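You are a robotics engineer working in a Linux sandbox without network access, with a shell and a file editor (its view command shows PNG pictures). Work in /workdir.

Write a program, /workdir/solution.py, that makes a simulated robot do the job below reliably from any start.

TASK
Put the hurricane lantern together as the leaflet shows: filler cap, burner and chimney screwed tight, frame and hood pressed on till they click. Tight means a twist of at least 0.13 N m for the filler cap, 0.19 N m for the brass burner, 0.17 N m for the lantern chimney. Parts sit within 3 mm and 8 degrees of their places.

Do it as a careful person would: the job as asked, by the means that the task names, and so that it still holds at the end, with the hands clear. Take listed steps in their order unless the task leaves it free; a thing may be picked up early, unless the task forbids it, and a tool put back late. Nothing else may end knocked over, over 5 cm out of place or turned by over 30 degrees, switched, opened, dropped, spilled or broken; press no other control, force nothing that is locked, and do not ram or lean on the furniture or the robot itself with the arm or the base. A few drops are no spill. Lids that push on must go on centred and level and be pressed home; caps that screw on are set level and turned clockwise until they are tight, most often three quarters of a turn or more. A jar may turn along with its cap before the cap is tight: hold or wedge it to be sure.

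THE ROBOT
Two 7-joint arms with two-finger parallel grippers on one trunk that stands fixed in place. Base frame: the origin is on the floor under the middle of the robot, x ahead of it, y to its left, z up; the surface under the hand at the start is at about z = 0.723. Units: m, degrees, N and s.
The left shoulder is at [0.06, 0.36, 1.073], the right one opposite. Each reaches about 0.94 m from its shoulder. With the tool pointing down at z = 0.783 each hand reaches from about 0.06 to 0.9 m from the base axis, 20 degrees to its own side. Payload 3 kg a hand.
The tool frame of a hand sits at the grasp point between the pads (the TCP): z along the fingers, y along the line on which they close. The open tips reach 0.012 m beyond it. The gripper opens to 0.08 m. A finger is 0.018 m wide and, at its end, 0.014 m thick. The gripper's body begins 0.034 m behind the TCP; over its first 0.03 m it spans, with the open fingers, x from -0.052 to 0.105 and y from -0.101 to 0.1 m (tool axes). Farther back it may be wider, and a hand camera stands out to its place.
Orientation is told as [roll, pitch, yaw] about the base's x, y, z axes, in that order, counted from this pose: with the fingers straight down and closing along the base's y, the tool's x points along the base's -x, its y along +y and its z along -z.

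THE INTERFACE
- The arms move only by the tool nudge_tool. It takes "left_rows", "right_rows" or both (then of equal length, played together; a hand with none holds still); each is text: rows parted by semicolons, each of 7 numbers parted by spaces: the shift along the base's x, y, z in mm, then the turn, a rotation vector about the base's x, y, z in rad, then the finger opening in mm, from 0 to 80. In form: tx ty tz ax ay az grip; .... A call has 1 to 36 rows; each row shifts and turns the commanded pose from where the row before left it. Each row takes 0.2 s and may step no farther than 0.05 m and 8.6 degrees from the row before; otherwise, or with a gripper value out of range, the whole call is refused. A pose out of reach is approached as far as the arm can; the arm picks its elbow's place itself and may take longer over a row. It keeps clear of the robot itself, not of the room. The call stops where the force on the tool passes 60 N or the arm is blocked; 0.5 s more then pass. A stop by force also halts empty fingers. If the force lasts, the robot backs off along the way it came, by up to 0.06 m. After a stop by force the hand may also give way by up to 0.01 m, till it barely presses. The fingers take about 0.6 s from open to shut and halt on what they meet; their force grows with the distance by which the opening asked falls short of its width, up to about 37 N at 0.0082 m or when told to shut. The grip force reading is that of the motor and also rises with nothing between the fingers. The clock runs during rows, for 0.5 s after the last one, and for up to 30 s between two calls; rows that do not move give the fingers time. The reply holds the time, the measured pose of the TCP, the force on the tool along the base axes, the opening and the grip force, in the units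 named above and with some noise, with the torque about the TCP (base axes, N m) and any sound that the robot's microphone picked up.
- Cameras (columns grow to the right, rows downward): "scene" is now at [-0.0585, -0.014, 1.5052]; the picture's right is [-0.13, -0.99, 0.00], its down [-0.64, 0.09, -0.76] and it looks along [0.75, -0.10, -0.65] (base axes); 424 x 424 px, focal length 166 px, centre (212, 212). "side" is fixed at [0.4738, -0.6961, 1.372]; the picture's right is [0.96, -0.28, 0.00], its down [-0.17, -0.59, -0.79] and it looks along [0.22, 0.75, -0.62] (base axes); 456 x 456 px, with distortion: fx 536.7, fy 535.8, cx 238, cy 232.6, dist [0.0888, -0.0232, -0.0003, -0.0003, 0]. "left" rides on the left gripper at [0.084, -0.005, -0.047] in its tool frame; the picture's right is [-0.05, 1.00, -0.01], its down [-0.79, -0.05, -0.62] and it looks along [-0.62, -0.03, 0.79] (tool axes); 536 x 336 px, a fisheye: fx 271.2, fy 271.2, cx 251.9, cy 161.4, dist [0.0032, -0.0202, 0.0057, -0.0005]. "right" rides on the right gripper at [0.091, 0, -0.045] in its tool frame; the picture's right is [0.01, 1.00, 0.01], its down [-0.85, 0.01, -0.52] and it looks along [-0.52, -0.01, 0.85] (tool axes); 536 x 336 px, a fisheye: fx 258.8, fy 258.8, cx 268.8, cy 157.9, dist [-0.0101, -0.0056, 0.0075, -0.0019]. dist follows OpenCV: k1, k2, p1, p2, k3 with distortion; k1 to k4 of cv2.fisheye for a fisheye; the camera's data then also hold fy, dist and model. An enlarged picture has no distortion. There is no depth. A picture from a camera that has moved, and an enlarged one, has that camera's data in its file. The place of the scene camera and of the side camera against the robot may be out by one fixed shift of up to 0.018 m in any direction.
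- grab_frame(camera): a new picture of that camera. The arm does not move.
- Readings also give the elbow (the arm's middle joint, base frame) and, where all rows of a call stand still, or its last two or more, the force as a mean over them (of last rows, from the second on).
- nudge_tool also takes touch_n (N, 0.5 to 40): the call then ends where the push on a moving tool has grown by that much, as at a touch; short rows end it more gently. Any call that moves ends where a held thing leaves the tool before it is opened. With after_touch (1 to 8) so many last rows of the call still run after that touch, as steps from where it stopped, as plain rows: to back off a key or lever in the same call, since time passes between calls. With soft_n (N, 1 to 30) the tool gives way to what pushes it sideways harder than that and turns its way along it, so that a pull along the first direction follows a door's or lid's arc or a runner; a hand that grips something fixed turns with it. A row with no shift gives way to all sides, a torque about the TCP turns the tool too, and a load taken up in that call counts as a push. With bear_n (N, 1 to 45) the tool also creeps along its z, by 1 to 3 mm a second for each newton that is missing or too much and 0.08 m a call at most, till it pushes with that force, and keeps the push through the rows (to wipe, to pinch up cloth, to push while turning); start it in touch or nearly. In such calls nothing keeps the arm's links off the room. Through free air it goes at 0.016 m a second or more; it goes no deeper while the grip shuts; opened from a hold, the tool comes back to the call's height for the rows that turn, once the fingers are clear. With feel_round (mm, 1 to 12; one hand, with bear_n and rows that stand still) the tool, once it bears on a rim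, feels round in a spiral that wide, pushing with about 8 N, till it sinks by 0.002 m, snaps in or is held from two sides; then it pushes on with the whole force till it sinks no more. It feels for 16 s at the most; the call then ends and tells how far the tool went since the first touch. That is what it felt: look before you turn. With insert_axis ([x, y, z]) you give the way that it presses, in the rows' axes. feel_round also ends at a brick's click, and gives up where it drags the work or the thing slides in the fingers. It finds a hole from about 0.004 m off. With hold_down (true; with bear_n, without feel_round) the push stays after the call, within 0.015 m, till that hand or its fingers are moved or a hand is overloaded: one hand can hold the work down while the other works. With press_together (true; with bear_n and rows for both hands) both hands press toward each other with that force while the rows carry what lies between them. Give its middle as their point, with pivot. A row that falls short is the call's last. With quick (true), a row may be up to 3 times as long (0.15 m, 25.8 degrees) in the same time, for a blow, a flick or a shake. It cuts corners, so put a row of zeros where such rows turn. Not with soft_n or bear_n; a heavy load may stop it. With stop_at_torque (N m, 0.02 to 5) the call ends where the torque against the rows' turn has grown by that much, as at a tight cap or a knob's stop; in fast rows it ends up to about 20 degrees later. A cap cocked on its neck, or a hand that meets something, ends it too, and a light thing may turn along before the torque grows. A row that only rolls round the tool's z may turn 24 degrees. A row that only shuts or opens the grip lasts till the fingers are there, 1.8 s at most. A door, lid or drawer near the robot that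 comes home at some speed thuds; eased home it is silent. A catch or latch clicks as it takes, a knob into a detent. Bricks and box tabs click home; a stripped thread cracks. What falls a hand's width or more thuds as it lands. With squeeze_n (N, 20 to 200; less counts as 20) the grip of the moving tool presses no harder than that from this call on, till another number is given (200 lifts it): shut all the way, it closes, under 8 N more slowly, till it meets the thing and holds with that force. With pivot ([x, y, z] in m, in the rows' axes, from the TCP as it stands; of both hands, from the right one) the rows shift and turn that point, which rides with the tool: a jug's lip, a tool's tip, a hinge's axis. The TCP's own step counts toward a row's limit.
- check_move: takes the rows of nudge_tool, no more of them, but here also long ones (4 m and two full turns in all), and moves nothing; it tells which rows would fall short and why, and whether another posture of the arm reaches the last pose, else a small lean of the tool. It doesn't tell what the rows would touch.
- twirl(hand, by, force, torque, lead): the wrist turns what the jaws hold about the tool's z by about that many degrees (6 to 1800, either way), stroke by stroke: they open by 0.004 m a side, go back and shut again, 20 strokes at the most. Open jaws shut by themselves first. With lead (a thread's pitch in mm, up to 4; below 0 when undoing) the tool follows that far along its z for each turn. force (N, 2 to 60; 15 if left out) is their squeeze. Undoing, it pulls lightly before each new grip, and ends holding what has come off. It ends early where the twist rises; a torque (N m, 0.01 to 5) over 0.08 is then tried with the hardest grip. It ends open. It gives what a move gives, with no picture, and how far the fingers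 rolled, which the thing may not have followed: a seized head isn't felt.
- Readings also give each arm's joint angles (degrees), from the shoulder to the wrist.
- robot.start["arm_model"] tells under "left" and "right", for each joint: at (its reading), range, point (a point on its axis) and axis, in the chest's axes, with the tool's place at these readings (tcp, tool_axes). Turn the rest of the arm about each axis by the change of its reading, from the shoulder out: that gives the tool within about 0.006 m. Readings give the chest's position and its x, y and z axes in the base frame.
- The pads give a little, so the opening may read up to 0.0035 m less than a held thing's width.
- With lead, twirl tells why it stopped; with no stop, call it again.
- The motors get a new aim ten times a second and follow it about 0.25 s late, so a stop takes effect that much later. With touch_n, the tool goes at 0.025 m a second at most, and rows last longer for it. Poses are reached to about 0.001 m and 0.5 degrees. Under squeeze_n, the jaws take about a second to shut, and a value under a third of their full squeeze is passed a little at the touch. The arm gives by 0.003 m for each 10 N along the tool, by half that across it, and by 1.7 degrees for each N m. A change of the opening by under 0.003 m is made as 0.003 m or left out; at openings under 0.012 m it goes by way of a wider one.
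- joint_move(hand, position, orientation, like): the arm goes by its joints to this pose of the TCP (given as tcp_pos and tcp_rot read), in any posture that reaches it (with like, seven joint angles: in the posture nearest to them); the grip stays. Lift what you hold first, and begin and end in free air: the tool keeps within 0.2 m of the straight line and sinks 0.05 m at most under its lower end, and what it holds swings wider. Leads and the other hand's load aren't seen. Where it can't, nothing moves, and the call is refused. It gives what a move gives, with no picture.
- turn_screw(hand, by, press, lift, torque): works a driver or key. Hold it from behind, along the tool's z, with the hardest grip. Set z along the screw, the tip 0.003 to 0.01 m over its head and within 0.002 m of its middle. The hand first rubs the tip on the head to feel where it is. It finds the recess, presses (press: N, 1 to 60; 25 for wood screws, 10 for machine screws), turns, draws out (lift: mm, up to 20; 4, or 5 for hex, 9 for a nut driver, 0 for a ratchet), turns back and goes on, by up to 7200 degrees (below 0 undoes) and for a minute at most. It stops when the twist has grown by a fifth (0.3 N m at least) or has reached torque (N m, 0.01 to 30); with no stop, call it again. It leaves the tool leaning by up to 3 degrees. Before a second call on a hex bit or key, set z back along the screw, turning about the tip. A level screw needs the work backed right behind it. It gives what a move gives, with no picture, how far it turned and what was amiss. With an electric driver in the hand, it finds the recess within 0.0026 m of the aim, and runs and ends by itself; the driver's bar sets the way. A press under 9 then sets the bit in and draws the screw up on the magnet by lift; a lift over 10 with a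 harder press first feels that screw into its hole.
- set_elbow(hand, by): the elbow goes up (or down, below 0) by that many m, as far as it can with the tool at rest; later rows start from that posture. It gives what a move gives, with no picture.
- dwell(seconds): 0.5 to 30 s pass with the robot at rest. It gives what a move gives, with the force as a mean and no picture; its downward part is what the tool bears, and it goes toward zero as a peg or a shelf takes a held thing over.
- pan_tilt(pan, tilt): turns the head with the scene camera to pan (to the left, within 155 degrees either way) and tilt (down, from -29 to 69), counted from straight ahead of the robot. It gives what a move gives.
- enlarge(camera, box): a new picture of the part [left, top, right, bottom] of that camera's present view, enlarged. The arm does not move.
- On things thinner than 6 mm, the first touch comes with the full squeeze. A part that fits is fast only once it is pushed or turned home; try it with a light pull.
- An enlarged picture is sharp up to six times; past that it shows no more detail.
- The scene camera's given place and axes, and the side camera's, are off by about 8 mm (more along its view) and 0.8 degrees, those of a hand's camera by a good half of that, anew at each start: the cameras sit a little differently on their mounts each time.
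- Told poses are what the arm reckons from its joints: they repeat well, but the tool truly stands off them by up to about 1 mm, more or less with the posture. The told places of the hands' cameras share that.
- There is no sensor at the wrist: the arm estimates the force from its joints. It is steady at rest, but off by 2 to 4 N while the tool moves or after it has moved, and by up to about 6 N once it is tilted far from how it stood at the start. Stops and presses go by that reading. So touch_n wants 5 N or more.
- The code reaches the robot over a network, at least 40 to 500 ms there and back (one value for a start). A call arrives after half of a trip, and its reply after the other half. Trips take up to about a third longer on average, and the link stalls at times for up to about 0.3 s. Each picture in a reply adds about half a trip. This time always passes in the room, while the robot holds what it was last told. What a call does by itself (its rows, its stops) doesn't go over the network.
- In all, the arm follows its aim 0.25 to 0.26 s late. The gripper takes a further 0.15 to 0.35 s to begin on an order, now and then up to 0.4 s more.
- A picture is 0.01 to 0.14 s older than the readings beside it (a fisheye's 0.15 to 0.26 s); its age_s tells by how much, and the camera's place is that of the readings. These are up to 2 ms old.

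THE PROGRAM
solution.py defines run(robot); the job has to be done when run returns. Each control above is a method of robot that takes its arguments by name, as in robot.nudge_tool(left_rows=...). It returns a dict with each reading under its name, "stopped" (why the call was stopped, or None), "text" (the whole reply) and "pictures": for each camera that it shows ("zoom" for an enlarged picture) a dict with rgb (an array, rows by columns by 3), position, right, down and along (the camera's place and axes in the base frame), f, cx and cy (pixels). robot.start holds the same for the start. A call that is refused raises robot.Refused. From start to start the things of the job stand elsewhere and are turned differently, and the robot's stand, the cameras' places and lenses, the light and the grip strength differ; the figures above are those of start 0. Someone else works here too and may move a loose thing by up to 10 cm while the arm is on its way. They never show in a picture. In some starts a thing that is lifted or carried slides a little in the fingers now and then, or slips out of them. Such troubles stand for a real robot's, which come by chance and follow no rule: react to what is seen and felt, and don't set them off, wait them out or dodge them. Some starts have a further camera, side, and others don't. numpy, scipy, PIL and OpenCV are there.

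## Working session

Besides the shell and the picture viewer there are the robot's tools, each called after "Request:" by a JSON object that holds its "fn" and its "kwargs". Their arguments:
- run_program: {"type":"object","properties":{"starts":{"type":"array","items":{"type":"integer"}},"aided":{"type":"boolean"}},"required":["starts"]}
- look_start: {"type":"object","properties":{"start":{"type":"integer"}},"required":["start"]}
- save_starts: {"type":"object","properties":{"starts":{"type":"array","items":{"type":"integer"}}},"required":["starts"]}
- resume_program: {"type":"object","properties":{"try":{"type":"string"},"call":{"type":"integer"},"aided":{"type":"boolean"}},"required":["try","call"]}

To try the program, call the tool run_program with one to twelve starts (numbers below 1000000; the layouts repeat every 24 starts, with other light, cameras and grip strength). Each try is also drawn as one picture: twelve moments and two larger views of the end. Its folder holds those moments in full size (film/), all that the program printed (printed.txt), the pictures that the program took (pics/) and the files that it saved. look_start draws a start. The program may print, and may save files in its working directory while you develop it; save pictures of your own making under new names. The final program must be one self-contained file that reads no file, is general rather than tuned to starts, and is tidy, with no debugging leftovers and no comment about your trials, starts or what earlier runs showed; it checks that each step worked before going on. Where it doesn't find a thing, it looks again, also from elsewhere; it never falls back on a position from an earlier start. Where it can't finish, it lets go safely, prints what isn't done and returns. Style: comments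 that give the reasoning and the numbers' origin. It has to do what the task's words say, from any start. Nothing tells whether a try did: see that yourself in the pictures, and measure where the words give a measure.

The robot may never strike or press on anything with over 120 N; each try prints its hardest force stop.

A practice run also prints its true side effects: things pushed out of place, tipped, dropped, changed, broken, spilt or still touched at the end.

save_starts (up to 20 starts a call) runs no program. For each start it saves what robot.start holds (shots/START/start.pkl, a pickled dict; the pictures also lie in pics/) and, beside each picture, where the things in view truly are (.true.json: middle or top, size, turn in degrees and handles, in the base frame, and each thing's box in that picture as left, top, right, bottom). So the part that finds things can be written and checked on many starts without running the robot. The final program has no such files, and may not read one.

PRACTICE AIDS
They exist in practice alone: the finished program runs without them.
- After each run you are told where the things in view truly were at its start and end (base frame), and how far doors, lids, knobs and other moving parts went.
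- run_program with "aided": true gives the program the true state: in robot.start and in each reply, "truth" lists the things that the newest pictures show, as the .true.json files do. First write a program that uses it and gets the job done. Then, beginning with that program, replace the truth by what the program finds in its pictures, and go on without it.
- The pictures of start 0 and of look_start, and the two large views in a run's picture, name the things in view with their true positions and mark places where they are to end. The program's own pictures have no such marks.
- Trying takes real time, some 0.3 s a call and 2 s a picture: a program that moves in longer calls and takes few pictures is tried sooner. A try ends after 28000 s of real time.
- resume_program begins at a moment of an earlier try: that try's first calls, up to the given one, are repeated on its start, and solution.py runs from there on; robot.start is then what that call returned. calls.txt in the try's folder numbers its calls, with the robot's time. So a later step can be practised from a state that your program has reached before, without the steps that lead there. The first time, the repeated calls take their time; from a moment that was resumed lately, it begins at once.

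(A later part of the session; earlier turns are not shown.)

Request:
{"fn": "run_program", "kwargs": {"starts": [24,25,26,27,28,29,30,31,32,33,34,35], "aided": true}}

```text
start 24: the program ran to its end; ended at 50 s after 35 calls; force stops 0; side effects: none; picture: runs/018_start24/film.png
truly, at the start (base frame, m): lantern tank middle [0.787, -0.013, 0.752], turned 20.0 degrees; wick holder middle [0.911, 0.139, 0.755], turned -23.0 degrees; burner cone middle [0.774, 0.088, 0.753], turned -47.0 degrees; globe plate middle [0.838, 0.209, 0.745], turned 110.0 degrees; glass globe middle [0.828, -0.172, 0.765], turned -132.0 degrees; wire guard middle [0.811, -0.286, 0.752], turned -138.0 degrees; filler cap middle [0.613, 0.128, 0.73], turned -158.0 degrees; brass burner middle [0.699, 0.157, 0.744], turned 106.0 degrees; lantern frame middle [0.658, -0.252, 0.748], turned -167.0 degrees; lantern chimney middle [0.668, -0.115, 0.745], turned -79.0 degrees; lantern hood middle [0.538, -0.065, 0.737], turned 80.0 degrees; teal pile middle [0.806, 0.44, 0.773], turned -94.0 degrees; yellow baby t-shirt middle [0.747, -0.502, 0.759], its own corners (two of the hem, then the upper outer ends) [[0.711, -0.519, 0.733], [0.701, -0.454, 0.728], [0.71, -0.439, 0.728], [0.808, -0.556, 0.728]], the middle of its top edge [0.738, -0.465, 0.76], 21% lying open; folded baby t-shirt middle [0.812, 0.438, 0.753], turned -93.0 degrees; grey felt board middle [0.77, -0.047, 0.745], turned -95.0 degrees; pink washing basket middle [0.741, -0.496, 0.752], turned -94.0 degrees
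truly, at the end (base frame, m): lantern tank middle [0.787, -0.013, 0.752], turned 20.0 degrees; wick holder middle [0.911, 0.139, 0.755], turned -23.0 degrees; burner cone middle [0.774, 0.088, 0.753], turned -47.0 degrees; globe plate middle [0.838, 0.209, 0.745], turned 110.0 degrees; glass globe middle [0.828, -0.172, 0.765], turned -132.0 degrees; wire guard middle [0.811, -0.286, 0.752], turned -138.0 degrees; filler cap middle [0.613, 0.128, 0.73], turned -158.0 degrees; brass burner middle [0.699, 0.157, 0.744], turned 106.0 degrees; lantern frame middle [0.658, -0.252, 0.748], turned -167.0 degrees; lantern chimney middle [0.668, -0.115, 0.745], turned -79.0 degrees; lantern hood middle [0.538, -0.065, 0.737], turned 80.0 degrees; yellow baby t-shirt middle [0.747, -0.502, 0.759], its own corners (two of the hem, then the upper outer ends) [[0.711, -0.519, 0.733], [0.701, -0.454, 0.728], [0.71, -0.439, 0.728], [0.808, -0.556, 0.728]], the middle of its top edge [0.738, -0.465, 0.76], 21% lying open; pink washing basket middle [0.741, -0.496, 0.752], turned -94.0 degrees; teal pile middle [0.806, 0.44, 0.773], turned -94.0 degrees; folded baby t-shirt middle [0.812, 0.438, 0.753], turned -93.0 degrees; folded baby t-shirt middle [0.808, 0.44, 0.733], turned -95.0 degrees

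start 25: the program ran to its end; ended at 39 s after 35 calls; force stops 0; side effects: none; picture: runs/018_start25/film.png
truly, at the start (base frame, m): lantern tank middle [0.758, 0.114, 0.755], turned 7.0 degrees; wick holder middle [0.906, 0.195, 0.751], turned 102.0 degrees; burner cone middle [0.661, -0.058, 0.756], turned -21.0 degrees; globe plate middle [0.811, 0.291, 0.747], turned -125.0 degrees; glass globe middle [0.79, -0.117, 0.767], turned -166.0 degrees; wire guard middle [0.823, -0.241, 0.755], turned 140.0 degrees; filler cap middle [0.571, 0.005, 0.733], turned -23.0 degrees; brass burner middle [0.73, 0.235, 0.747], turned -84.0 degrees; lantern frame middle [0.665, -0.228, 0.749], turned 119.0 degrees; lantern chimney middle [0.878, 0.15, 0.748], turned -127.0 degrees; lantern hood middle [0.559, -0.091, 0.74], turned 47.0 degrees; yellow baby t-shirt middle [0.763, -0.442, 0.762], its own corners (two of the hem, then the upper outer ends) [[0.728, -0.46, 0.736], [0.716, -0.396, 0.731], [0.724, -0.38, 0.73], [0.826, -0.495, 0.731]], the middle of its top edge [0.753, -0.406, 0.763], 21% lying open; pink washing basket middle [0.757, -0.437, 0.754], turned -93.0 degrees; grey felt board middle [0.753, 0.034, 0.747], turned -93.0 degrees; teal pile middle [0.796, 0.501, 0.776], turned -92.0 degrees; folded baby t-shirt middle [0.803, 0.499, 0.756], turned -92.0 degrees
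truly, at the end (base frame, m): lantern tank middle [0.758, 0.114, 0.755], turned 7.0 degrees; wick holder middle [0.906, 0.195, 0.751], turned 102.0 degrees; burner cone middle [0.661, -0.058, 0.756], turned -21.0 degrees; globe plate middle [0.811, 0.291, 0.747], turned -125.0 degrees; glass globe middle [0.79, -0.117, 0.767], turned -166.0 degrees; wire guard middle [0.823, -0.241, 0.755], turned 140.0 degrees; filler cap middle [0.571, 0.005, 0.733], turned -23.0 degrees; brass burner middle [0.73, 0.235, 0.747], turned -84.0 degrees; lantern frame middle [0.665, -0.228, 0.749], turned 119.0 degrees; lantern chimney middle [0.878, 0.15, 0.748], turned -127.0 degrees; lantern hood middle [0.559, -0.091, 0.74], turned 47.0 degrees; yellow baby t-shirt middle [0.763, -0.442, 0.762], its own corners (two of the hem, then the upper outer ends) [[0.728, -0.46, 0.736], [0.716, -0.396, 0.731], [0.724, -0.38, 0.73], [0.826, -0.495, 0.731]], the middle of its top edge [0.753, -0.406, 0.763], 21% lying open; pink washing basket middle [0.757, -0.437, 0.754], turned -93.0 degrees; teal pile middle [0.796, 0.501, 0.776], turned -92.0 degrees; folded baby t-shirt middle [0.803, 0.499, 0.756], turned -92.0 degrees; folded baby t-shirt middle [0.799, 0.501, 0.736], turned -93.0 degrees

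start 26: the program ran to its end; ended at 48 s after 35 calls; force stops 0; side effects: none; picture: runs/018_start26/film.png
truly, at the start (base frame, m): lantern tank middle [0.779, -0.032, 0.755], turned -110.0 degrees; wick holder middle [0.908, 0.241, 0.758], turned 54.0 degrees; burner cone middle [0.644, -0.146, 0.756], turned 4.0 degrees; globe plate middle [0.834, 0.271, 0.747], turned -9.0 degrees; glass globe middle [0.838, -0.177, 0.768], turned 140.0 degrees; wire guard middle [0.827, -0.293, 0.755], turned -89.0 degrees; filler cap middle [0.766, 0.166, 0.738], turned -120.0 degrees; brass burner middle [0.652, 0.21, 0.746], turned -114.0 degrees; lantern frame middle [0.689, -0.231, 0.75], turned 27.0 degrees; lantern chimney middle [0.733, 0.303, 0.747], turned 0.0 degrees; lantern hood middle [0.605, 0.078, 0.742], turned 138.0 degrees; grey felt board middle [0.771, -0.006, 0.747], turned -93.0 degrees
truly, at the end (base frame, m): lantern tank middle [0.779, -0.032, 0.755], turned -110.0 degrees; wick holder middle [0.908, 0.241, 0.758], turned 54.0 degrees; burner cone middle [0.644, -0.146, 0.756], turned 4.0 degrees; globe plate middle [0.834, 0.271, 0.747], turned -9.0 degrees; glass globe middle [0.838, -0.177, 0.768], turned 140.0 degrees; wire guard middle [0.827, -0.293, 0.755], turned -89.0 degrees; filler cap middle [0.766, 0.166, 0.738], turned -120.0 degrees; brass burner middle [0.652, 0.21, 0.746], turned -114.0 degrees; lantern frame middle [0.689, -0.231, 0.75], turned 27.0 degrees; lantern chimney middle [0.733, 0.303, 0.747], turned 0.0 degrees; lantern hood middle [0.605, 0.078, 0.742], turned 138.0 degrees; yellow baby t-shirt middle [0.779, -0.482, 0.76], its own corners (two of the hem, then the upper outer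 ends) [[0.745, -0.501, 0.734], [0.733, -0.436, 0.729], [0.741, -0.421, 0.728], [0.842, -0.535, 0.728]], the middle of its top edge [0.77, -0.446, 0.761], 21% lying open; pink washing basket middle [0.774, -0.477, 0.756], turned -93.0 degrees; teal pile middle [0.816, 0.461, 0.773], turned -93.0 degrees; folded baby t-shirt middle [0.823, 0.459, 0.753], turned -92.0 degrees

start 27: the program ran to its end; ended at 49 s after 35 calls; force stops 0; side effects: none; picture: runs/018_start27/film.png
truly, at the start (base frame, m): lantern tank middle [0.778, 0.093, 0.758], turned -98.0 degrees; wick holder middle [0.678, 0.332, 0.761], turned -114.0 degrees; burner cone middle [0.642, 0.004, 0.759], turned 168.0 degrees; globe plate middle [0.794, 0.364, 0.751], turned 35.0 degrees; glass globe middle [0.752, -0.059, 0.771], turned 23.0 degrees; wire guard middle [0.92, -0.184, 0.756], turned 163.0 degrees; filler cap middle [0.558, 0.276, 0.736], turned -31.0 degrees; brass burner middle [0.56, 0.14, 0.744], turned 103.0 degrees; lantern frame middle [0.733, -0.186, 0.754], turned -75.0 degrees; lantern chimney middle [0.744, 0.19, 0.751], turned -111.0 degrees; lantern hood middle [0.646, 0.271, 0.749], turned -166.0 degrees; teal pile middle [0.74, 0.571, 0.779], turned -86.0 degrees; folded baby t-shirt middle [0.747, 0.569, 0.759], turned -85.0 degrees; grey felt board middle [0.755, 0.101, 0.751], turned -88.0 degrees; folded baby t-shirt middle [0.743, 0.571, 0.739], turned -87.0 degrees
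truly, at the end (base frame, m): lantern tank middle [0.778, 0.093, 0.758], turned -98.0 degrees; wick holder middle [0.678, 0.332, 0.761], turned -114.0 degrees; burner cone middle [0.642, 0.004, 0.759], turned 168.0 degrees; globe plate middle [0.794, 0.364, 0.751], turned 35.0 degrees; glass globe middle [0.752, -0.059, 0.771], turned 23.0 degrees; wire guard middle [0.92, -0.184, 0.756], turned 163.0 degrees; filler cap middle [0.558, 0.276, 0.736], turned -31.0 degrees; brass burner middle [0.56, 0.14, 0.744], turned 103.0 degrees; lantern frame middle [0.733, -0.186, 0.754], turned -75.0 degrees; lantern chimney middle [0.744, 0.19, 0.751], turned -111.0 degrees; lantern hood middle [0.646, 0.271, 0.749], turned -166.0 degrees; teal pile middle [0.74, 0.571, 0.779], turned -86.0 degrees; folded baby t-shirt middle [0.747, 0.569, 0.759], turned -85.0 degrees; folded baby t-shirt middle [0.743, 0.571, 0.739], turned -87.0 degrees; yellow baby t-shirt middle [0.815, -0.37, 0.765], its own corners (two of the hem, then the upper outer ends) [[0.782, -0.392, 0.739], [0.763, -0.33, 0.734], [0.769, -0.313, 0.733], [0.883, -0.415, 0.733]], the middle of its top edge [0.801, -0.335, 0.766], 21% lying open; pink washing basket middle [0.809, -0.365, 0.757], turned -86.0 degrees

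start 28: the program ran to its end; ended at 38 s after 35 calls; force stops 0; side effects: none; picture: runs/018_start28/film.png
truly, at the start (base frame, m): lantern tank middle [0.791, 0.069, 0.75], turned -88.0 degrees; wick holder middle [0.644, 0.401, 0.746], turned -16.0 degrees; burner cone middle [0.759, -0.075, 0.751], turned 28.0 degrees; globe plate middle [0.793, 0.331, 0.742], turned -31.0 degrees; glass globe middle [0.845, -0.079, 0.763], turned -144.0 degrees; wire guard middle [0.853, -0.215, 0.75], turned 12.0 degrees; filler cap middle [0.677, 0.098, 0.734], turned 137.0 degrees; brass burner middle [0.607, 0.256, 0.74], turned 130.0 degrees; lantern frame middle [0.677, -0.19, 0.744], turned 158.0 degrees; lantern chimney middle [0.845, 0.231, 0.743], turned -173.0 degrees; lantern hood middle [0.583, 0.139, 0.734], turned -12.0 degrees; grey felt board middle [0.763, 0.064, 0.742], turned -86.0 degrees; yellow baby t-shirt middle [0.823, -0.408, 0.756], its own corners (two of the hem, then the upper outer ends) [[0.791, -0.43, 0.731], [0.772, -0.367, 0.726], [0.778, -0.351, 0.725], [0.892, -0.453, 0.725]], the middle of its top edge [0.809, -0.373, 0.758], 21% lying open; pink washing basket middle [0.817, -0.403, 0.75], turned -86.0 degrees
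truly, at the end (base frame, m): lantern tank middle [0.791, 0.069, 0.75], turned -88.0 degrees; wick holder middle [0.644, 0.401, 0.746], turned -16.0 degrees; burner cone middle [0.759, -0.075, 0.751], turned 28.0 degrees; globe plate middle [0.793, 0.331, 0.742], turned -31.0 degrees; glass globe middle [0.845, -0.079, 0.763], turned -144.0 degrees; wire guard middle [0.853, -0.215, 0.75], turned 12.0 degrees; filler cap middle [0.677, 0.098, 0.734], turned 137.0 degrees; brass burner middle [0.607, 0.256, 0.74], turned 130.0 degrees; lantern frame middle [0.677, -0.19, 0.744], turned 158.0 degrees; lantern chimney middle [0.845, 0.231, 0.743], turned -173.0 degrees; lantern hood middle [0.583, 0.139, 0.734], turned -12.0 degrees; teal pile middle [0.755, 0.534, 0.77], turned -86.0 degrees; folded baby t-shirt middle [0.762, 0.532, 0.75], turned -86.0 degrees; folded baby t-shirt middle [0.758, 0.534, 0.73], turned -87.0 degrees; yellow baby t-shirt middle [0.823, -0.408, 0.756], its own corners (two of the hem, then the upper outer ends) [[0.791, -0.43, 0.731], [0.772, -0.367, 0.726], [0.778, -0.351, 0.725], [0.892, -0.453, 0.725]], the middle of its top edge [0.809, -0.373, 0.758], 21% lying open

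start 29: the program ran to its end; ended at 39 s after 35 calls; force stops 0; side effects: none; picture: runs/018_start29/film.png
truly, at the start (base frame, m): lantern tank middle [0.766, 0.124, 0.755], turned -115.0 degrees; wick holder middle [0.671, 0.381, 0.758], turned 117.0 degrees; burner cone middle [0.652, 0.075, 0.756], turned 10.0 degrees; globe plate middle [0.77, 0.381, 0.748], turned 18.0 degrees; glass globe middle [0.807, -0.072, 0.768], turned 116.0 degrees; wire guard middle [0.888, -0.169, 0.754], turned 179.0 degrees; filler cap middle [0.696, 0.253, 0.74], turned -109.0 degrees; brass burner middle [0.549, 0.182, 0.741], turned -53.0 degrees; lantern frame middle [0.659, -0.064, 0.751], turned 168.0 degrees; lantern chimney middle [0.81, 0.208, 0.748], turned -77.0 degrees; lantern hood middle [0.542, 0.026, 0.74], turned -73.0 degrees; yellow baby t-shirt middle [0.779, -0.355, 0.762], its own corners (two of the hem, then the upper outer ends) [[0.746, -0.376, 0.737], [0.729, -0.313, 0.731], [0.735, -0.296, 0.731], [0.846, -0.403, 0.731]], the middle of its top edge [0.766, -0.319, 0.764], 21% lying open; pink washing basket middle [0.773, -0.35, 0.755], turned -88.0 degrees; grey felt board middle [0.732, 0.119, 0.748], turned -88.0 degrees
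truly, at the end (base frame, m): lantern tank middle [0.766, 0.124, 0.755], turned -115.0 degrees; wick holder middle [0.671, 0.381, 0.758], turned 117.0 degrees; burner cone middle [0.652, 0.075, 0.756], turned 10.0 degrees; globe plate middle [0.77, 0.381, 0.748], turned 18.0 degrees; glass globe middle [0.807, -0.072, 0.768], turned 116.0 degrees; wire guard middle [0.888, -0.169, 0.754], turned 179.0 degrees; filler cap middle [0.696, 0.253, 0.74], turned -109.0 degrees; brass burner middle [0.549, 0.182, 0.741], turned -53.0 degrees; lantern frame middle [0.659, -0.064, 0.751], turned 168.0 degrees; lantern chimney middle [0.81, 0.208, 0.748], turned -77.0 degrees; lantern hood middle [0.542, 0.026, 0.74], turned -73.0 degrees; yellow baby t-shirt middle [0.779, -0.355, 0.762], its own corners (two of the hem, then the upper outer ends) [[0.746, -0.376, 0.737], [0.729, -0.313, 0.731], [0.735, -0.296, 0.731], [0.846, -0.403, 0.731]], the middle of its top edge [0.766, -0.319, 0.764], 21% lying open; teal pile middle [0.739, 0.588, 0.776], turned -88.0 degrees; pink washing basket middle [0.773, -0.35, 0.755], turned -88.0 degrees; folded baby t-shirt middle [0.746, 0.586, 0.756], turned -87.0 degrees; folded baby t-shirt middle [0.741, 0.588, 0.736], turned -89.0 degrees

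start 30: the program ran to its end; ended at 46 s after 35 calls; force stops 0; side effects: none; picture: runs/018_start30/film.png
truly, at the start (base frame, m): lantern tank middle [0.787, 0.105, 0.749], turned 2.0 degrees; wick holder middle [0.81, 0.228, 0.752], turned -45.0 degrees; burner cone middle [0.667, 0.009, 0.75], turned 69.0 degrees; globe plate middle [0.83, 0.319, 0.742], turned 170.0 degrees; glass globe middle [0.794, -0.07, 0.762], turned -44.0 degrees; wire guard middle [0.844, -0.225, 0.75], turned 150.0 degrees; filler cap middle [0.604, -0.141, 0.727], turned 145.0 degrees; brass burner middle [0.602, 0.236, 0.735], turned -21.0 degrees; lantern frame middle [0.717, -0.137, 0.784], turned -49.0 degrees; lantern chimney middle [0.904, 0.254, 0.742], turned -83.0 degrees; lantern hood middle [0.67, 0.156, 0.74], turned -79.0 degrees; yellow baby t-shirt middle [0.814, -0.432, 0.756], its own corners (two of the hem, then the upper outer ends) [[0.78, -0.452, 0.73], [0.764, -0.389, 0.725], [0.771, -0.373, 0.724], [0.88, -0.481, 0.724]], the middle of its top edge [0.802, -0.396, 0.757], 21% lying open; pink washing basket middle [0.808, -0.427, 0.749], turned -89.0 degrees
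truly, at the end (base frame, m): lantern tank middle [0.787, 0.105, 0.749], turned 2.0 degrees; wick holder middle [0.81, 0.228, 0.752], turned -45.0 degrees; burner cone middle [0.667, 0.009, 0.75], turned 69.0 degrees; globe plate middle [0.83, 0.319, 0.742], turned 170.0 degrees; glass globe middle [0.794, -0.07, 0.762], turned -44.0 degrees; wire guard middle [0.844, -0.225, 0.75], turned 150.0 degrees; filler cap middle [0.604, -0.141, 0.727], turned 145.0 degrees; brass burner middle [0.602, 0.236, 0.735], turned -21.0 degrees; lantern frame middle [0.717, -0.137, 0.784], turned -49.0 degrees; lantern chimney middle [0.904, 0.254, 0.742], turned -83.0 degrees; lantern hood middle [0.67, 0.156, 0.74], turned -79.0 degrees; teal pile middle [0.789, 0.512, 0.77], turned -89.0 degrees; yellow baby t-shirt middle [0.814, -0.432, 0.756], its own corners (two of the hem, then the upper outer ends) [[0.78, -0.452, 0.73], [0.764, -0.389, 0.725], [0.771, -0.373, 0.724], [0.88, -0.481, 0.724]], the middle of its top edge [0.802, -0.396, 0.757], 21% lying open; folded baby t-shirt middle [0.796, 0.51, 0.749], turned -88.0 degrees; pink washing basket middle [0.808, -0.427, 0.749], turned -89.0 degrees; folded baby t-shirt middle [0.792, 0.512, 0.729], turned -90.0 degrees

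start 31: the program crashed; ended at 16 s after 23 calls; force stops 0; side effects: none; picture: runs/018_start31/film.png
truly, at the start (base frame, m): lantern tank middle [0.808, 0.106, 0.757], turned -28.0 degrees; wick holder middle [0.773, 0.379, 0.76], turned -134.0 degrees; burner cone middle [0.691, 0.036, 0.758], turned 153.0 degrees; globe plate middle [0.842, 0.358, 0.749], turned -73.0 degrees; glass globe middle [0.825, -0.028, 0.77], turned -127.0 degrees; wire guard middle [0.881, -0.15, 0.757], turned -79.0 degrees; filler cap middle [0.762, 0.234, 0.74], turned -32.0 degrees; brass burner middle [0.673, 0.246, 0.748], turned -122.0 degrees; lantern frame middle [0.682, -0.14, 0.75], turned 78.0 degrees; lantern chimney middle [0.818, 0.254, 0.749], turned 48.0 degrees; lantern hood middle [0.608, 0.043, 0.74], turned 161.0 degrees; yellow baby t-shirt middle [0.832, -0.393, 0.762], its own corners (two of the hem, then the upper outer ends) [[0.798, -0.413, 0.737], [0.782, -0.35, 0.731], [0.79, -0.334, 0.731], [0.898, -0.442, 0.731]], the middle of its top edge [0.82, -0.357, 0.764], 21% lying open; pink washing basket middle [0.826, -0.388, 0.757], turned -89.0 degrees; teal pile middle [0.813, 0.551, 0.776], turned -89.0 degrees
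truly, at the end (base frame, m): lantern tank middle [0.808, 0.106, 0.757], turned -28.0 degrees; wick holder middle [0.773, 0.379, 0.76], turned -134.0 degrees; burner cone middle [0.691, 0.036, 0.758], turned 153.0 degrees; globe plate middle [0.842, 0.358, 0.749], turned -73.0 degrees; glass globe middle [0.825, -0.028, 0.77], turned -127.0 degrees; wire guard middle [0.881, -0.15, 0.757], turned -79.0 degrees; filler cap middle [0.762, 0.234, 0.74], turned -32.0 degrees; brass burner middle [0.673, 0.246, 0.748], turned -122.0 degrees; lantern frame middle [0.682, -0.14, 0.75], turned 78.0 degrees; lantern chimney middle [0.818, 0.254, 0.749], turned 48.0 degrees; lantern hood middle [0.608, 0.043, 0.74], turned 161.0 degrees; grey felt board middle [0.796, 0.082, 0.749], turned -89.0 degrees; lantern leaflet middle [1.079, 0.08, 0.854], turned -98.0 degrees; yellow baby t-shirt middle [0.832, -0.393, 0.762], its own corners (two of the hem, then the upper outer ends) [[0.798, -0.413, 0.737], [0.782, -0.35, 0.731], [0.79, -0.334, 0.731], [0.898, -0.442, 0.731]], the middle of its top edge [0.82, -0.357, 0.764], 21% lying open
Traceback (most recent call last):
  File "solution.py", line 755, in run
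    TAG[0]='cal'; calibrate(L,tpose('tank')); park(L); calibrate(R,tpose('tank')); park(R)
                  ~~~~~~~~~^^^^^^^^^^^^^^^^^
  File "solution.py", line 697, in calibrate
    v=a.look(a.pose(-8*Z),w/2+38); v.boxes=[]; A.append((v,FingerOutline(a.width),a.pose))
                                   ^^^^^^^
AttributeError: 'NoneType' object has no attribute 'boxes' and no __dict__ for setting new attributes

start 32: the program ran to its end; ended at 38 s after 35 calls; force stops 0; side effects: none; picture: runs/018_start32/film.png
truly, at the start (base frame, m): lantern tank middle [0.785, 0.066, 0.745], turned -98.0 degrees; wick holder middle [0.722, 0.437, 0.748], turned 42.0 degrees; burner cone middle [0.753, -0.04, 0.746], turned 141.0 degrees; globe plate middle [0.829, 0.359, 0.737], turned -120.0 degrees; glass globe middle [0.705, -0.198, 0.758], turned -87.0 degrees; wire guard middle [0.86, -0.188, 0.745], turned 152.0 degrees; filler cap middle [0.718, 0.279, 0.728], turned -151.0 degrees; brass burner middle [0.574, 0.077, 0.73], turned 46.0 degrees; lantern frame middle [0.615, -0.118, 0.737], turned 92.0 degrees; lantern chimney middle [0.847, 0.191, 0.737], turned 136.0 degrees; lantern hood middle [0.668, 0.222, 0.736], turned -68.0 degrees; yellow baby t-shirt middle [0.737, -0.388, 0.75], its own corners (two of the hem, then the upper outer ends) [[0.702, -0.405, 0.725], [0.693, -0.34, 0.72], [0.702, -0.325, 0.719], [0.797, -0.444, 0.719]], the middle of its top edge [0.729, -0.352, 0.752], 21% lying open; pink washing basket middle [0.732, -0.383, 0.746], turned -96.0 degrees; grey felt board middle [0.753, 0.088, 0.737], turned -96.0 degrees
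truly, at the end (base frame, m): lantern tank middle [0.785, 0.066, 0.745], turned -98.0 degrees; wick holder middle [0.722, 0.437, 0.748], turned 42.0 degrees; burner cone middle [0.753, -0.04, 0.746], turned 141.0 degrees; globe plate middle [0.829, 0.359, 0.737], turned -120.0 degrees; glass globe middle [0.705, -0.198, 0.758], turned -87.0 degrees; wire guard middle [0.86, -0.188, 0.745], turned 152.0 degrees; filler cap middle [0.718, 0.279, 0.728], turned -151.0 degrees; brass burner middle [0.574, 0.077, 0.73], turned 46.0 degrees; lantern frame middle [0.615, -0.118, 0.737], turned 92.0 degrees; lantern chimney middle [0.847, 0.191, 0.737], turned 136.0 degrees; lantern hood middle [0.668, 0.222, 0.736], turned -68.0 degrees; yellow baby t-shirt middle [0.737, -0.388, 0.75], its own corners (two of the hem, then the upper outer ends) [[0.702, -0.405, 0.725], [0.693, -0.34, 0.72], [0.702, -0.325, 0.719], [0.797, -0.444, 0.719]], the middle of its top edge [0.729, -0.352, 0.752], 21% lying open; pink washing basket middle [0.732, -0.383, 0.746], turned -96.0 degrees

start 33: the program ran to its end; ended at 42 s after 35 calls; force stops 0; side effects: none; picture: runs/018_start33/film.png
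truly, at the start (base frame, m): lantern tank middle [0.785, -0.011, 0.746], turned -84.0 degrees; wick holder middle [0.765, 0.099, 0.749], turned 95.0 degrees; burner cone middle [0.872, 0.13, 0.747], turned 174.0 degrees; globe plate middle [0.829, 0.255, 0.739], turned 72.0 degrees; glass globe middle [0.809, -0.172, 0.759], turned 102.0 degrees; wire guard middle [0.783, -0.29, 0.747], turned 82.0 degrees; filler cap middle [0.637, -0.006, 0.73], turned 124.0 degrees; brass burner middle [0.568, -0.039, 0.732], turned -61.0 degrees; lantern frame middle [0.597, -0.234, 0.739], turned -127.0 degrees; lantern chimney middle [0.633, -0.086, 0.739], turned -57.0 degrees; lantern hood middle [0.566, 0.14, 0.731], turned -24.0 degrees; yellow baby t-shirt middle [0.72, -0.486, 0.753], its own corners (two of the hem, then the upper outer ends) [[0.685, -0.502, 0.728], [0.676, -0.438, 0.722], [0.685, -0.422, 0.722], [0.78, -0.543, 0.722]], the middle of its top edge [0.713, -0.449, 0.755], 21% lying open; pink washing basket middle [0.715, -0.481, 0.745], turned -96.0 degrees; grey felt board middle [0.752, 0.003, 0.739], turned -97.0 degrees
truly, at the end (base frame, m): lantern tank middle [0.785, -0.011, 0.746], turned -84.0 degrees; wick holder middle [0.765, 0.099, 0.749], turned 95.0 degrees; burner cone middle [0.872, 0.13, 0.747], turned 174.0 degrees; globe plate middle [0.829, 0.255, 0.739], turned 72.0 degrees; glass globe middle [0.809, -0.172, 0.759], turned 102.0 degrees; wire guard middle [0.783, -0.29, 0.747], turned 82.0 degrees; filler cap middle [0.637, -0.006, 0.73], turned 124.0 degrees; brass burner middle [0.568, -0.039, 0.732], turned -61.0 degrees; lantern frame middle [0.597, -0.234, 0.739], turned -127.0 degrees; lantern chimney middle [0.633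, -0.086, 0.739], turned -57.0 degrees; lantern hood middle [0.566, 0.14, 0.731], turned -24.0 degrees; yellow baby t-shirt middle [0.72, -0.486, 0.753], its own corners (two of the hem, then the upper outer ends) [[0.685, -0.502, 0.728], [0.676, -0.438, 0.722], [0.685, -0.422, 0.722], [0.78, -0.543, 0.722]], the middle of its top edge [0.713, -0.449, 0.755], 21% lying open; pink washing basket middle [0.715, -0.481, 0.745], turned -96.0 degrees; teal pile middle [0.81, 0.453, 0.767], turned -96.0 degrees; folded baby t-shirt middle [0.817, 0.451, 0.747], turned -95.0 degrees

start 34: the program crashed; ended at 16 s after 23 calls; force stops 0; side effects: none; picture: runs/018_start34/film.png
truly, at the start (base frame, m): lantern tank middle [0.8, -0.063, 0.757], turned 83.0 degrees; wick holder middle [0.911, 0.175, 0.753], turned -96.0 degrees; burner cone middle [0.746, 0.217, 0.758], turned 18.0 degrees; globe plate middle [0.813, 0.177, 0.749], turned -113.0 degrees; glass globe middle [0.816, -0.189, 0.769], turned -177.0 degrees; wire guard middle [0.793, -0.327, 0.757], turned 61.0 degrees; filler cap middle [0.694, -0.087, 0.741], turned -143.0 degrees; brass burner middle [0.58, -0.069, 0.742], turned 99.0 degrees; lantern frame middle [0.664, -0.349, 0.753], turned -58.0 degrees; lantern chimney middle [0.686, -0.159, 0.75], turned 21.0 degrees; lantern hood middle [0.59, 0.05, 0.741], turned -163.0 degrees; teal pile middle [0.797, 0.387, 0.778], turned -92.0 degrees; folded baby t-shirt middle [0.804, 0.385, 0.757], turned -92.0 degrees; folded baby t-shirt middle [0.8, 0.387, 0.737], turned -93.0 degrees; grey felt board middle [0.757, -0.08, 0.749], turned -92.0 degrees
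truly, at the end (base frame, m): lantern tank middle [0.8, -0.063, 0.757], turned 83.0 degrees; wick holder middle [0.911, 0.175, 0.753], turned -96.0 degrees; burner cone middle [0.746, 0.217, 0.758], turned 18.0 degrees; globe plate middle [0.813, 0.177, 0.749], turned -113.0 degrees; glass globe middle [0.816, -0.189, 0.769], turned -177.0 degrees; wire guard middle [0.793, -0.327, 0.757], turned 61.0 degrees; filler cap middle [0.694, -0.087, 0.741], turned -143.0 degrees; brass burner middle [0.58, -0.069, 0.742], turned 99.0 degrees; lantern frame middle [0.664, -0.349, 0.753], turned -58.0 degrees; lantern chimney middle [0.686, -0.159, 0.75], turned 21.0 degrees; lantern hood middle [0.59, 0.05, 0.741], turned -163.0 degrees; grey felt board middle [0.757, -0.08, 0.749], turned -92.0 degrees; lantern leaflet middle [1.043, -0.029, 0.86], turned -98.0 degrees; yellow baby t-shirt middle [0.769, -0.557, 0.764], its own corners (two of the hem, then the upper outer ends) [[0.734, -0.575, 0.738], [0.721, -0.511, 0.733], [0.729, -0.495, 0.732], [0.832, -0.609, 0.732]], the middle of its top edge [0.759, -0.52, 0.765], 21% lying open; pink washing basket middle [0.763, -0.551, 0.756], turned -92.0 degrees
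Traceback (most recent call last):
  File "solution.py", line 755, in run
    TAG[0]='cal'; calibrate(L,tpose('tank')); park(L); calibrate(R,tpose('tank')); park(R)
                  ~~~~~~~~~^^^^^^^^^^^^^^^^^
  File "solution.py", line 697, in calibrate
    v=a.look(a.pose(-8*Z),w/2+38); v.boxes=[]; A.append((v,FingerOutline(a.width),a.pose))
                                   ^^^^^^^
AttributeError: 'NoneType' object has no attribute 'boxes' and no __dict__ for setting new attributes

start 35: the program crashed; ended at 27 s after 30 calls; force stops 0; side effects: none; picture: runs/018_start35/film.png
truly, at the start (base frame, m): lantern tank middle [0.812, 0.167, 0.745], turned -115.0 degrees; wick holder middle [0.563, 0.438, 0.742], turned 54.0 degrees; burner cone middle [0.707, 0.353, 0.746], turned -19.0 degrees; globe plate middle [0.761, 0.449, 0.738], turned -10.0 degrees; glass globe middle [0.644, 0.083, 0.758], turned -93.0 degrees; wire guard middle [0.84, -0.066, 0.746], turned 158.0 degrees; filler cap middle [0.561, 0.376, 0.723], turned 139.0 degrees; brass burner middle [0.551, 0.099, 0.731], turned -169.0 degrees; lantern frame middle [0.688, -0.105, 0.741], turned 71.0 degrees; lantern chimney middle [0.667, 0.018, 0.738], turned 80.0 degrees; lantern hood middle [0.625, 0.261, 0.736], turned -148.0 degrees; teal pile middle [0.726, 0.656, 0.766], turned -87.0 degrees; folded baby t-shirt middle [0.733, 0.655, 0.746], turned -86.0 degrees; yellow baby t-shirt middle [0.782, -0.286, 0.752], its own corners (two of the hem, then the upper outer ends) [[0.75, -0.308, 0.727], [0.731, -0.245, 0.721], [0.738, -0.228, 0.721], [0.85, -0.333, 0.721]], the middle of its top edge [0.769, -0.251, 0.753], 21% lying open; grey felt board middle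 [0.728, 0.187, 0.738], turned -87.0 degrees; pink washing basket middle [0.776, -0.281, 0.745], turned -87.0 degrees
truly, at the end (base frame, m): lantern tank middle [0.812, 0.167, 0.745], turned -115.0 degrees; wick holder middle [0.563, 0.438, 0.742], turned 54.0 degrees; burner cone middle [0.707, 0.353, 0.746], turned -19.0 degrees; globe plate middle [0.761, 0.449, 0.738], turned -10.0 degrees; glass globe middle [0.644, 0.083, 0.758], turned -93.0 degrees; wire guard middle [0.84, -0.066, 0.746], turned 158.0 degrees; filler cap middle [0.561, 0.376, 0.723], turned 139.0 degrees; brass burner middle [0.551, 0.099, 0.731], turned -169.0 degrees; lantern frame middle [0.688, -0.105, 0.741], turned 71.0 degrees; lantern chimney middle [0.667, 0.018, 0.738], turned 80.0 degrees; lantern hood middle [0.625, 0.261, 0.736], turned -148.0 degrees; grey felt board middle [0.728, 0.187, 0.738], turned -87.0 degrees; lantern leaflet middle [1.017, 0.138, 0.843], turned -91.0 degrees; teal pile middle [0.726, 0.656, 0.766], turned -87.0 degrees
Traceback (most recent call last):
  File "solution.py", line 755, in run
    TAG[0]='cal'; calibrate(L,tpose('tank')); park(L); calibrate(R,tpose('tank')); park(R)
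                                                       ~~~~~~~~~^^^^^^^^^^^^^^^^^
  File "solution.py", line 697, in calibrate
    v=a.look(a.pose(-8*Z),w/2+38); v.boxes=[]; A.append((v,FingerOutline(a.width),a.pose))
                                   ^^^^^^^
AttributeError: 'NoneType' object has no attribute 'boxes' and no __dict__ for setting new attributes
```

```bash
cd /workdir; df -h . | tail -1; du -sh runs
```

```text
/dev/vda        252G  2.1G   80G   3% /
595M	runs
```

```bash
cd /workdir && ls && wc -l src/*.py dev/*.py && ls runs | tail -30
```

```text
__pycache__
build.sh
dev
pics
runs
shots
solution.py
src
start0
view
   97 src/a_geometry.py
  112 src/b_shapes.py
   57 src/c_parts.py
  143 src/d_vision.py
  200 src/e_arms.py
   68 dev/base0.py
   22 dev/c1.py
   24 dev/c2.py
   59 dev/dbg.py
   15 dev/e1.py
   31 dev/e2.py
   15 dev/f1.py
   24 dev/f2.py
   50 dev/f3.py
   13 dev/f4.py
   19 dev/lib.py
   44 dev/m1.py
   21 dev/m2.py
   19 dev/m3.py
   13 dev/m4.py
   11 dev/mont.py
    5 dev/ov.py
   64 dev/p0.py
   22 dev/p1.py
   15 dev/p2.py
   15 dev/p3.py
   24 dev/p4.py
   17 dev/p5.py
   23 dev/p6.py
   18 dev/p7.py
   10 dev/p8.py
   54 dev/shapefit.py
   10 dev/truth.py
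 1334 total
003_start4
005_start0
006_start20
007_start20
008_start0
008_start16
008_start3
008_start9
009_start20
010_start20
011_start20
012_start20
013_start20
014_start20
015_start20
016_start20
017_start20
018_start24
018_start25
018_start26
018_start27
018_start28
018_start29
018_start30
018_start31
018_start32
018_start33
018_start34
018_start35
```

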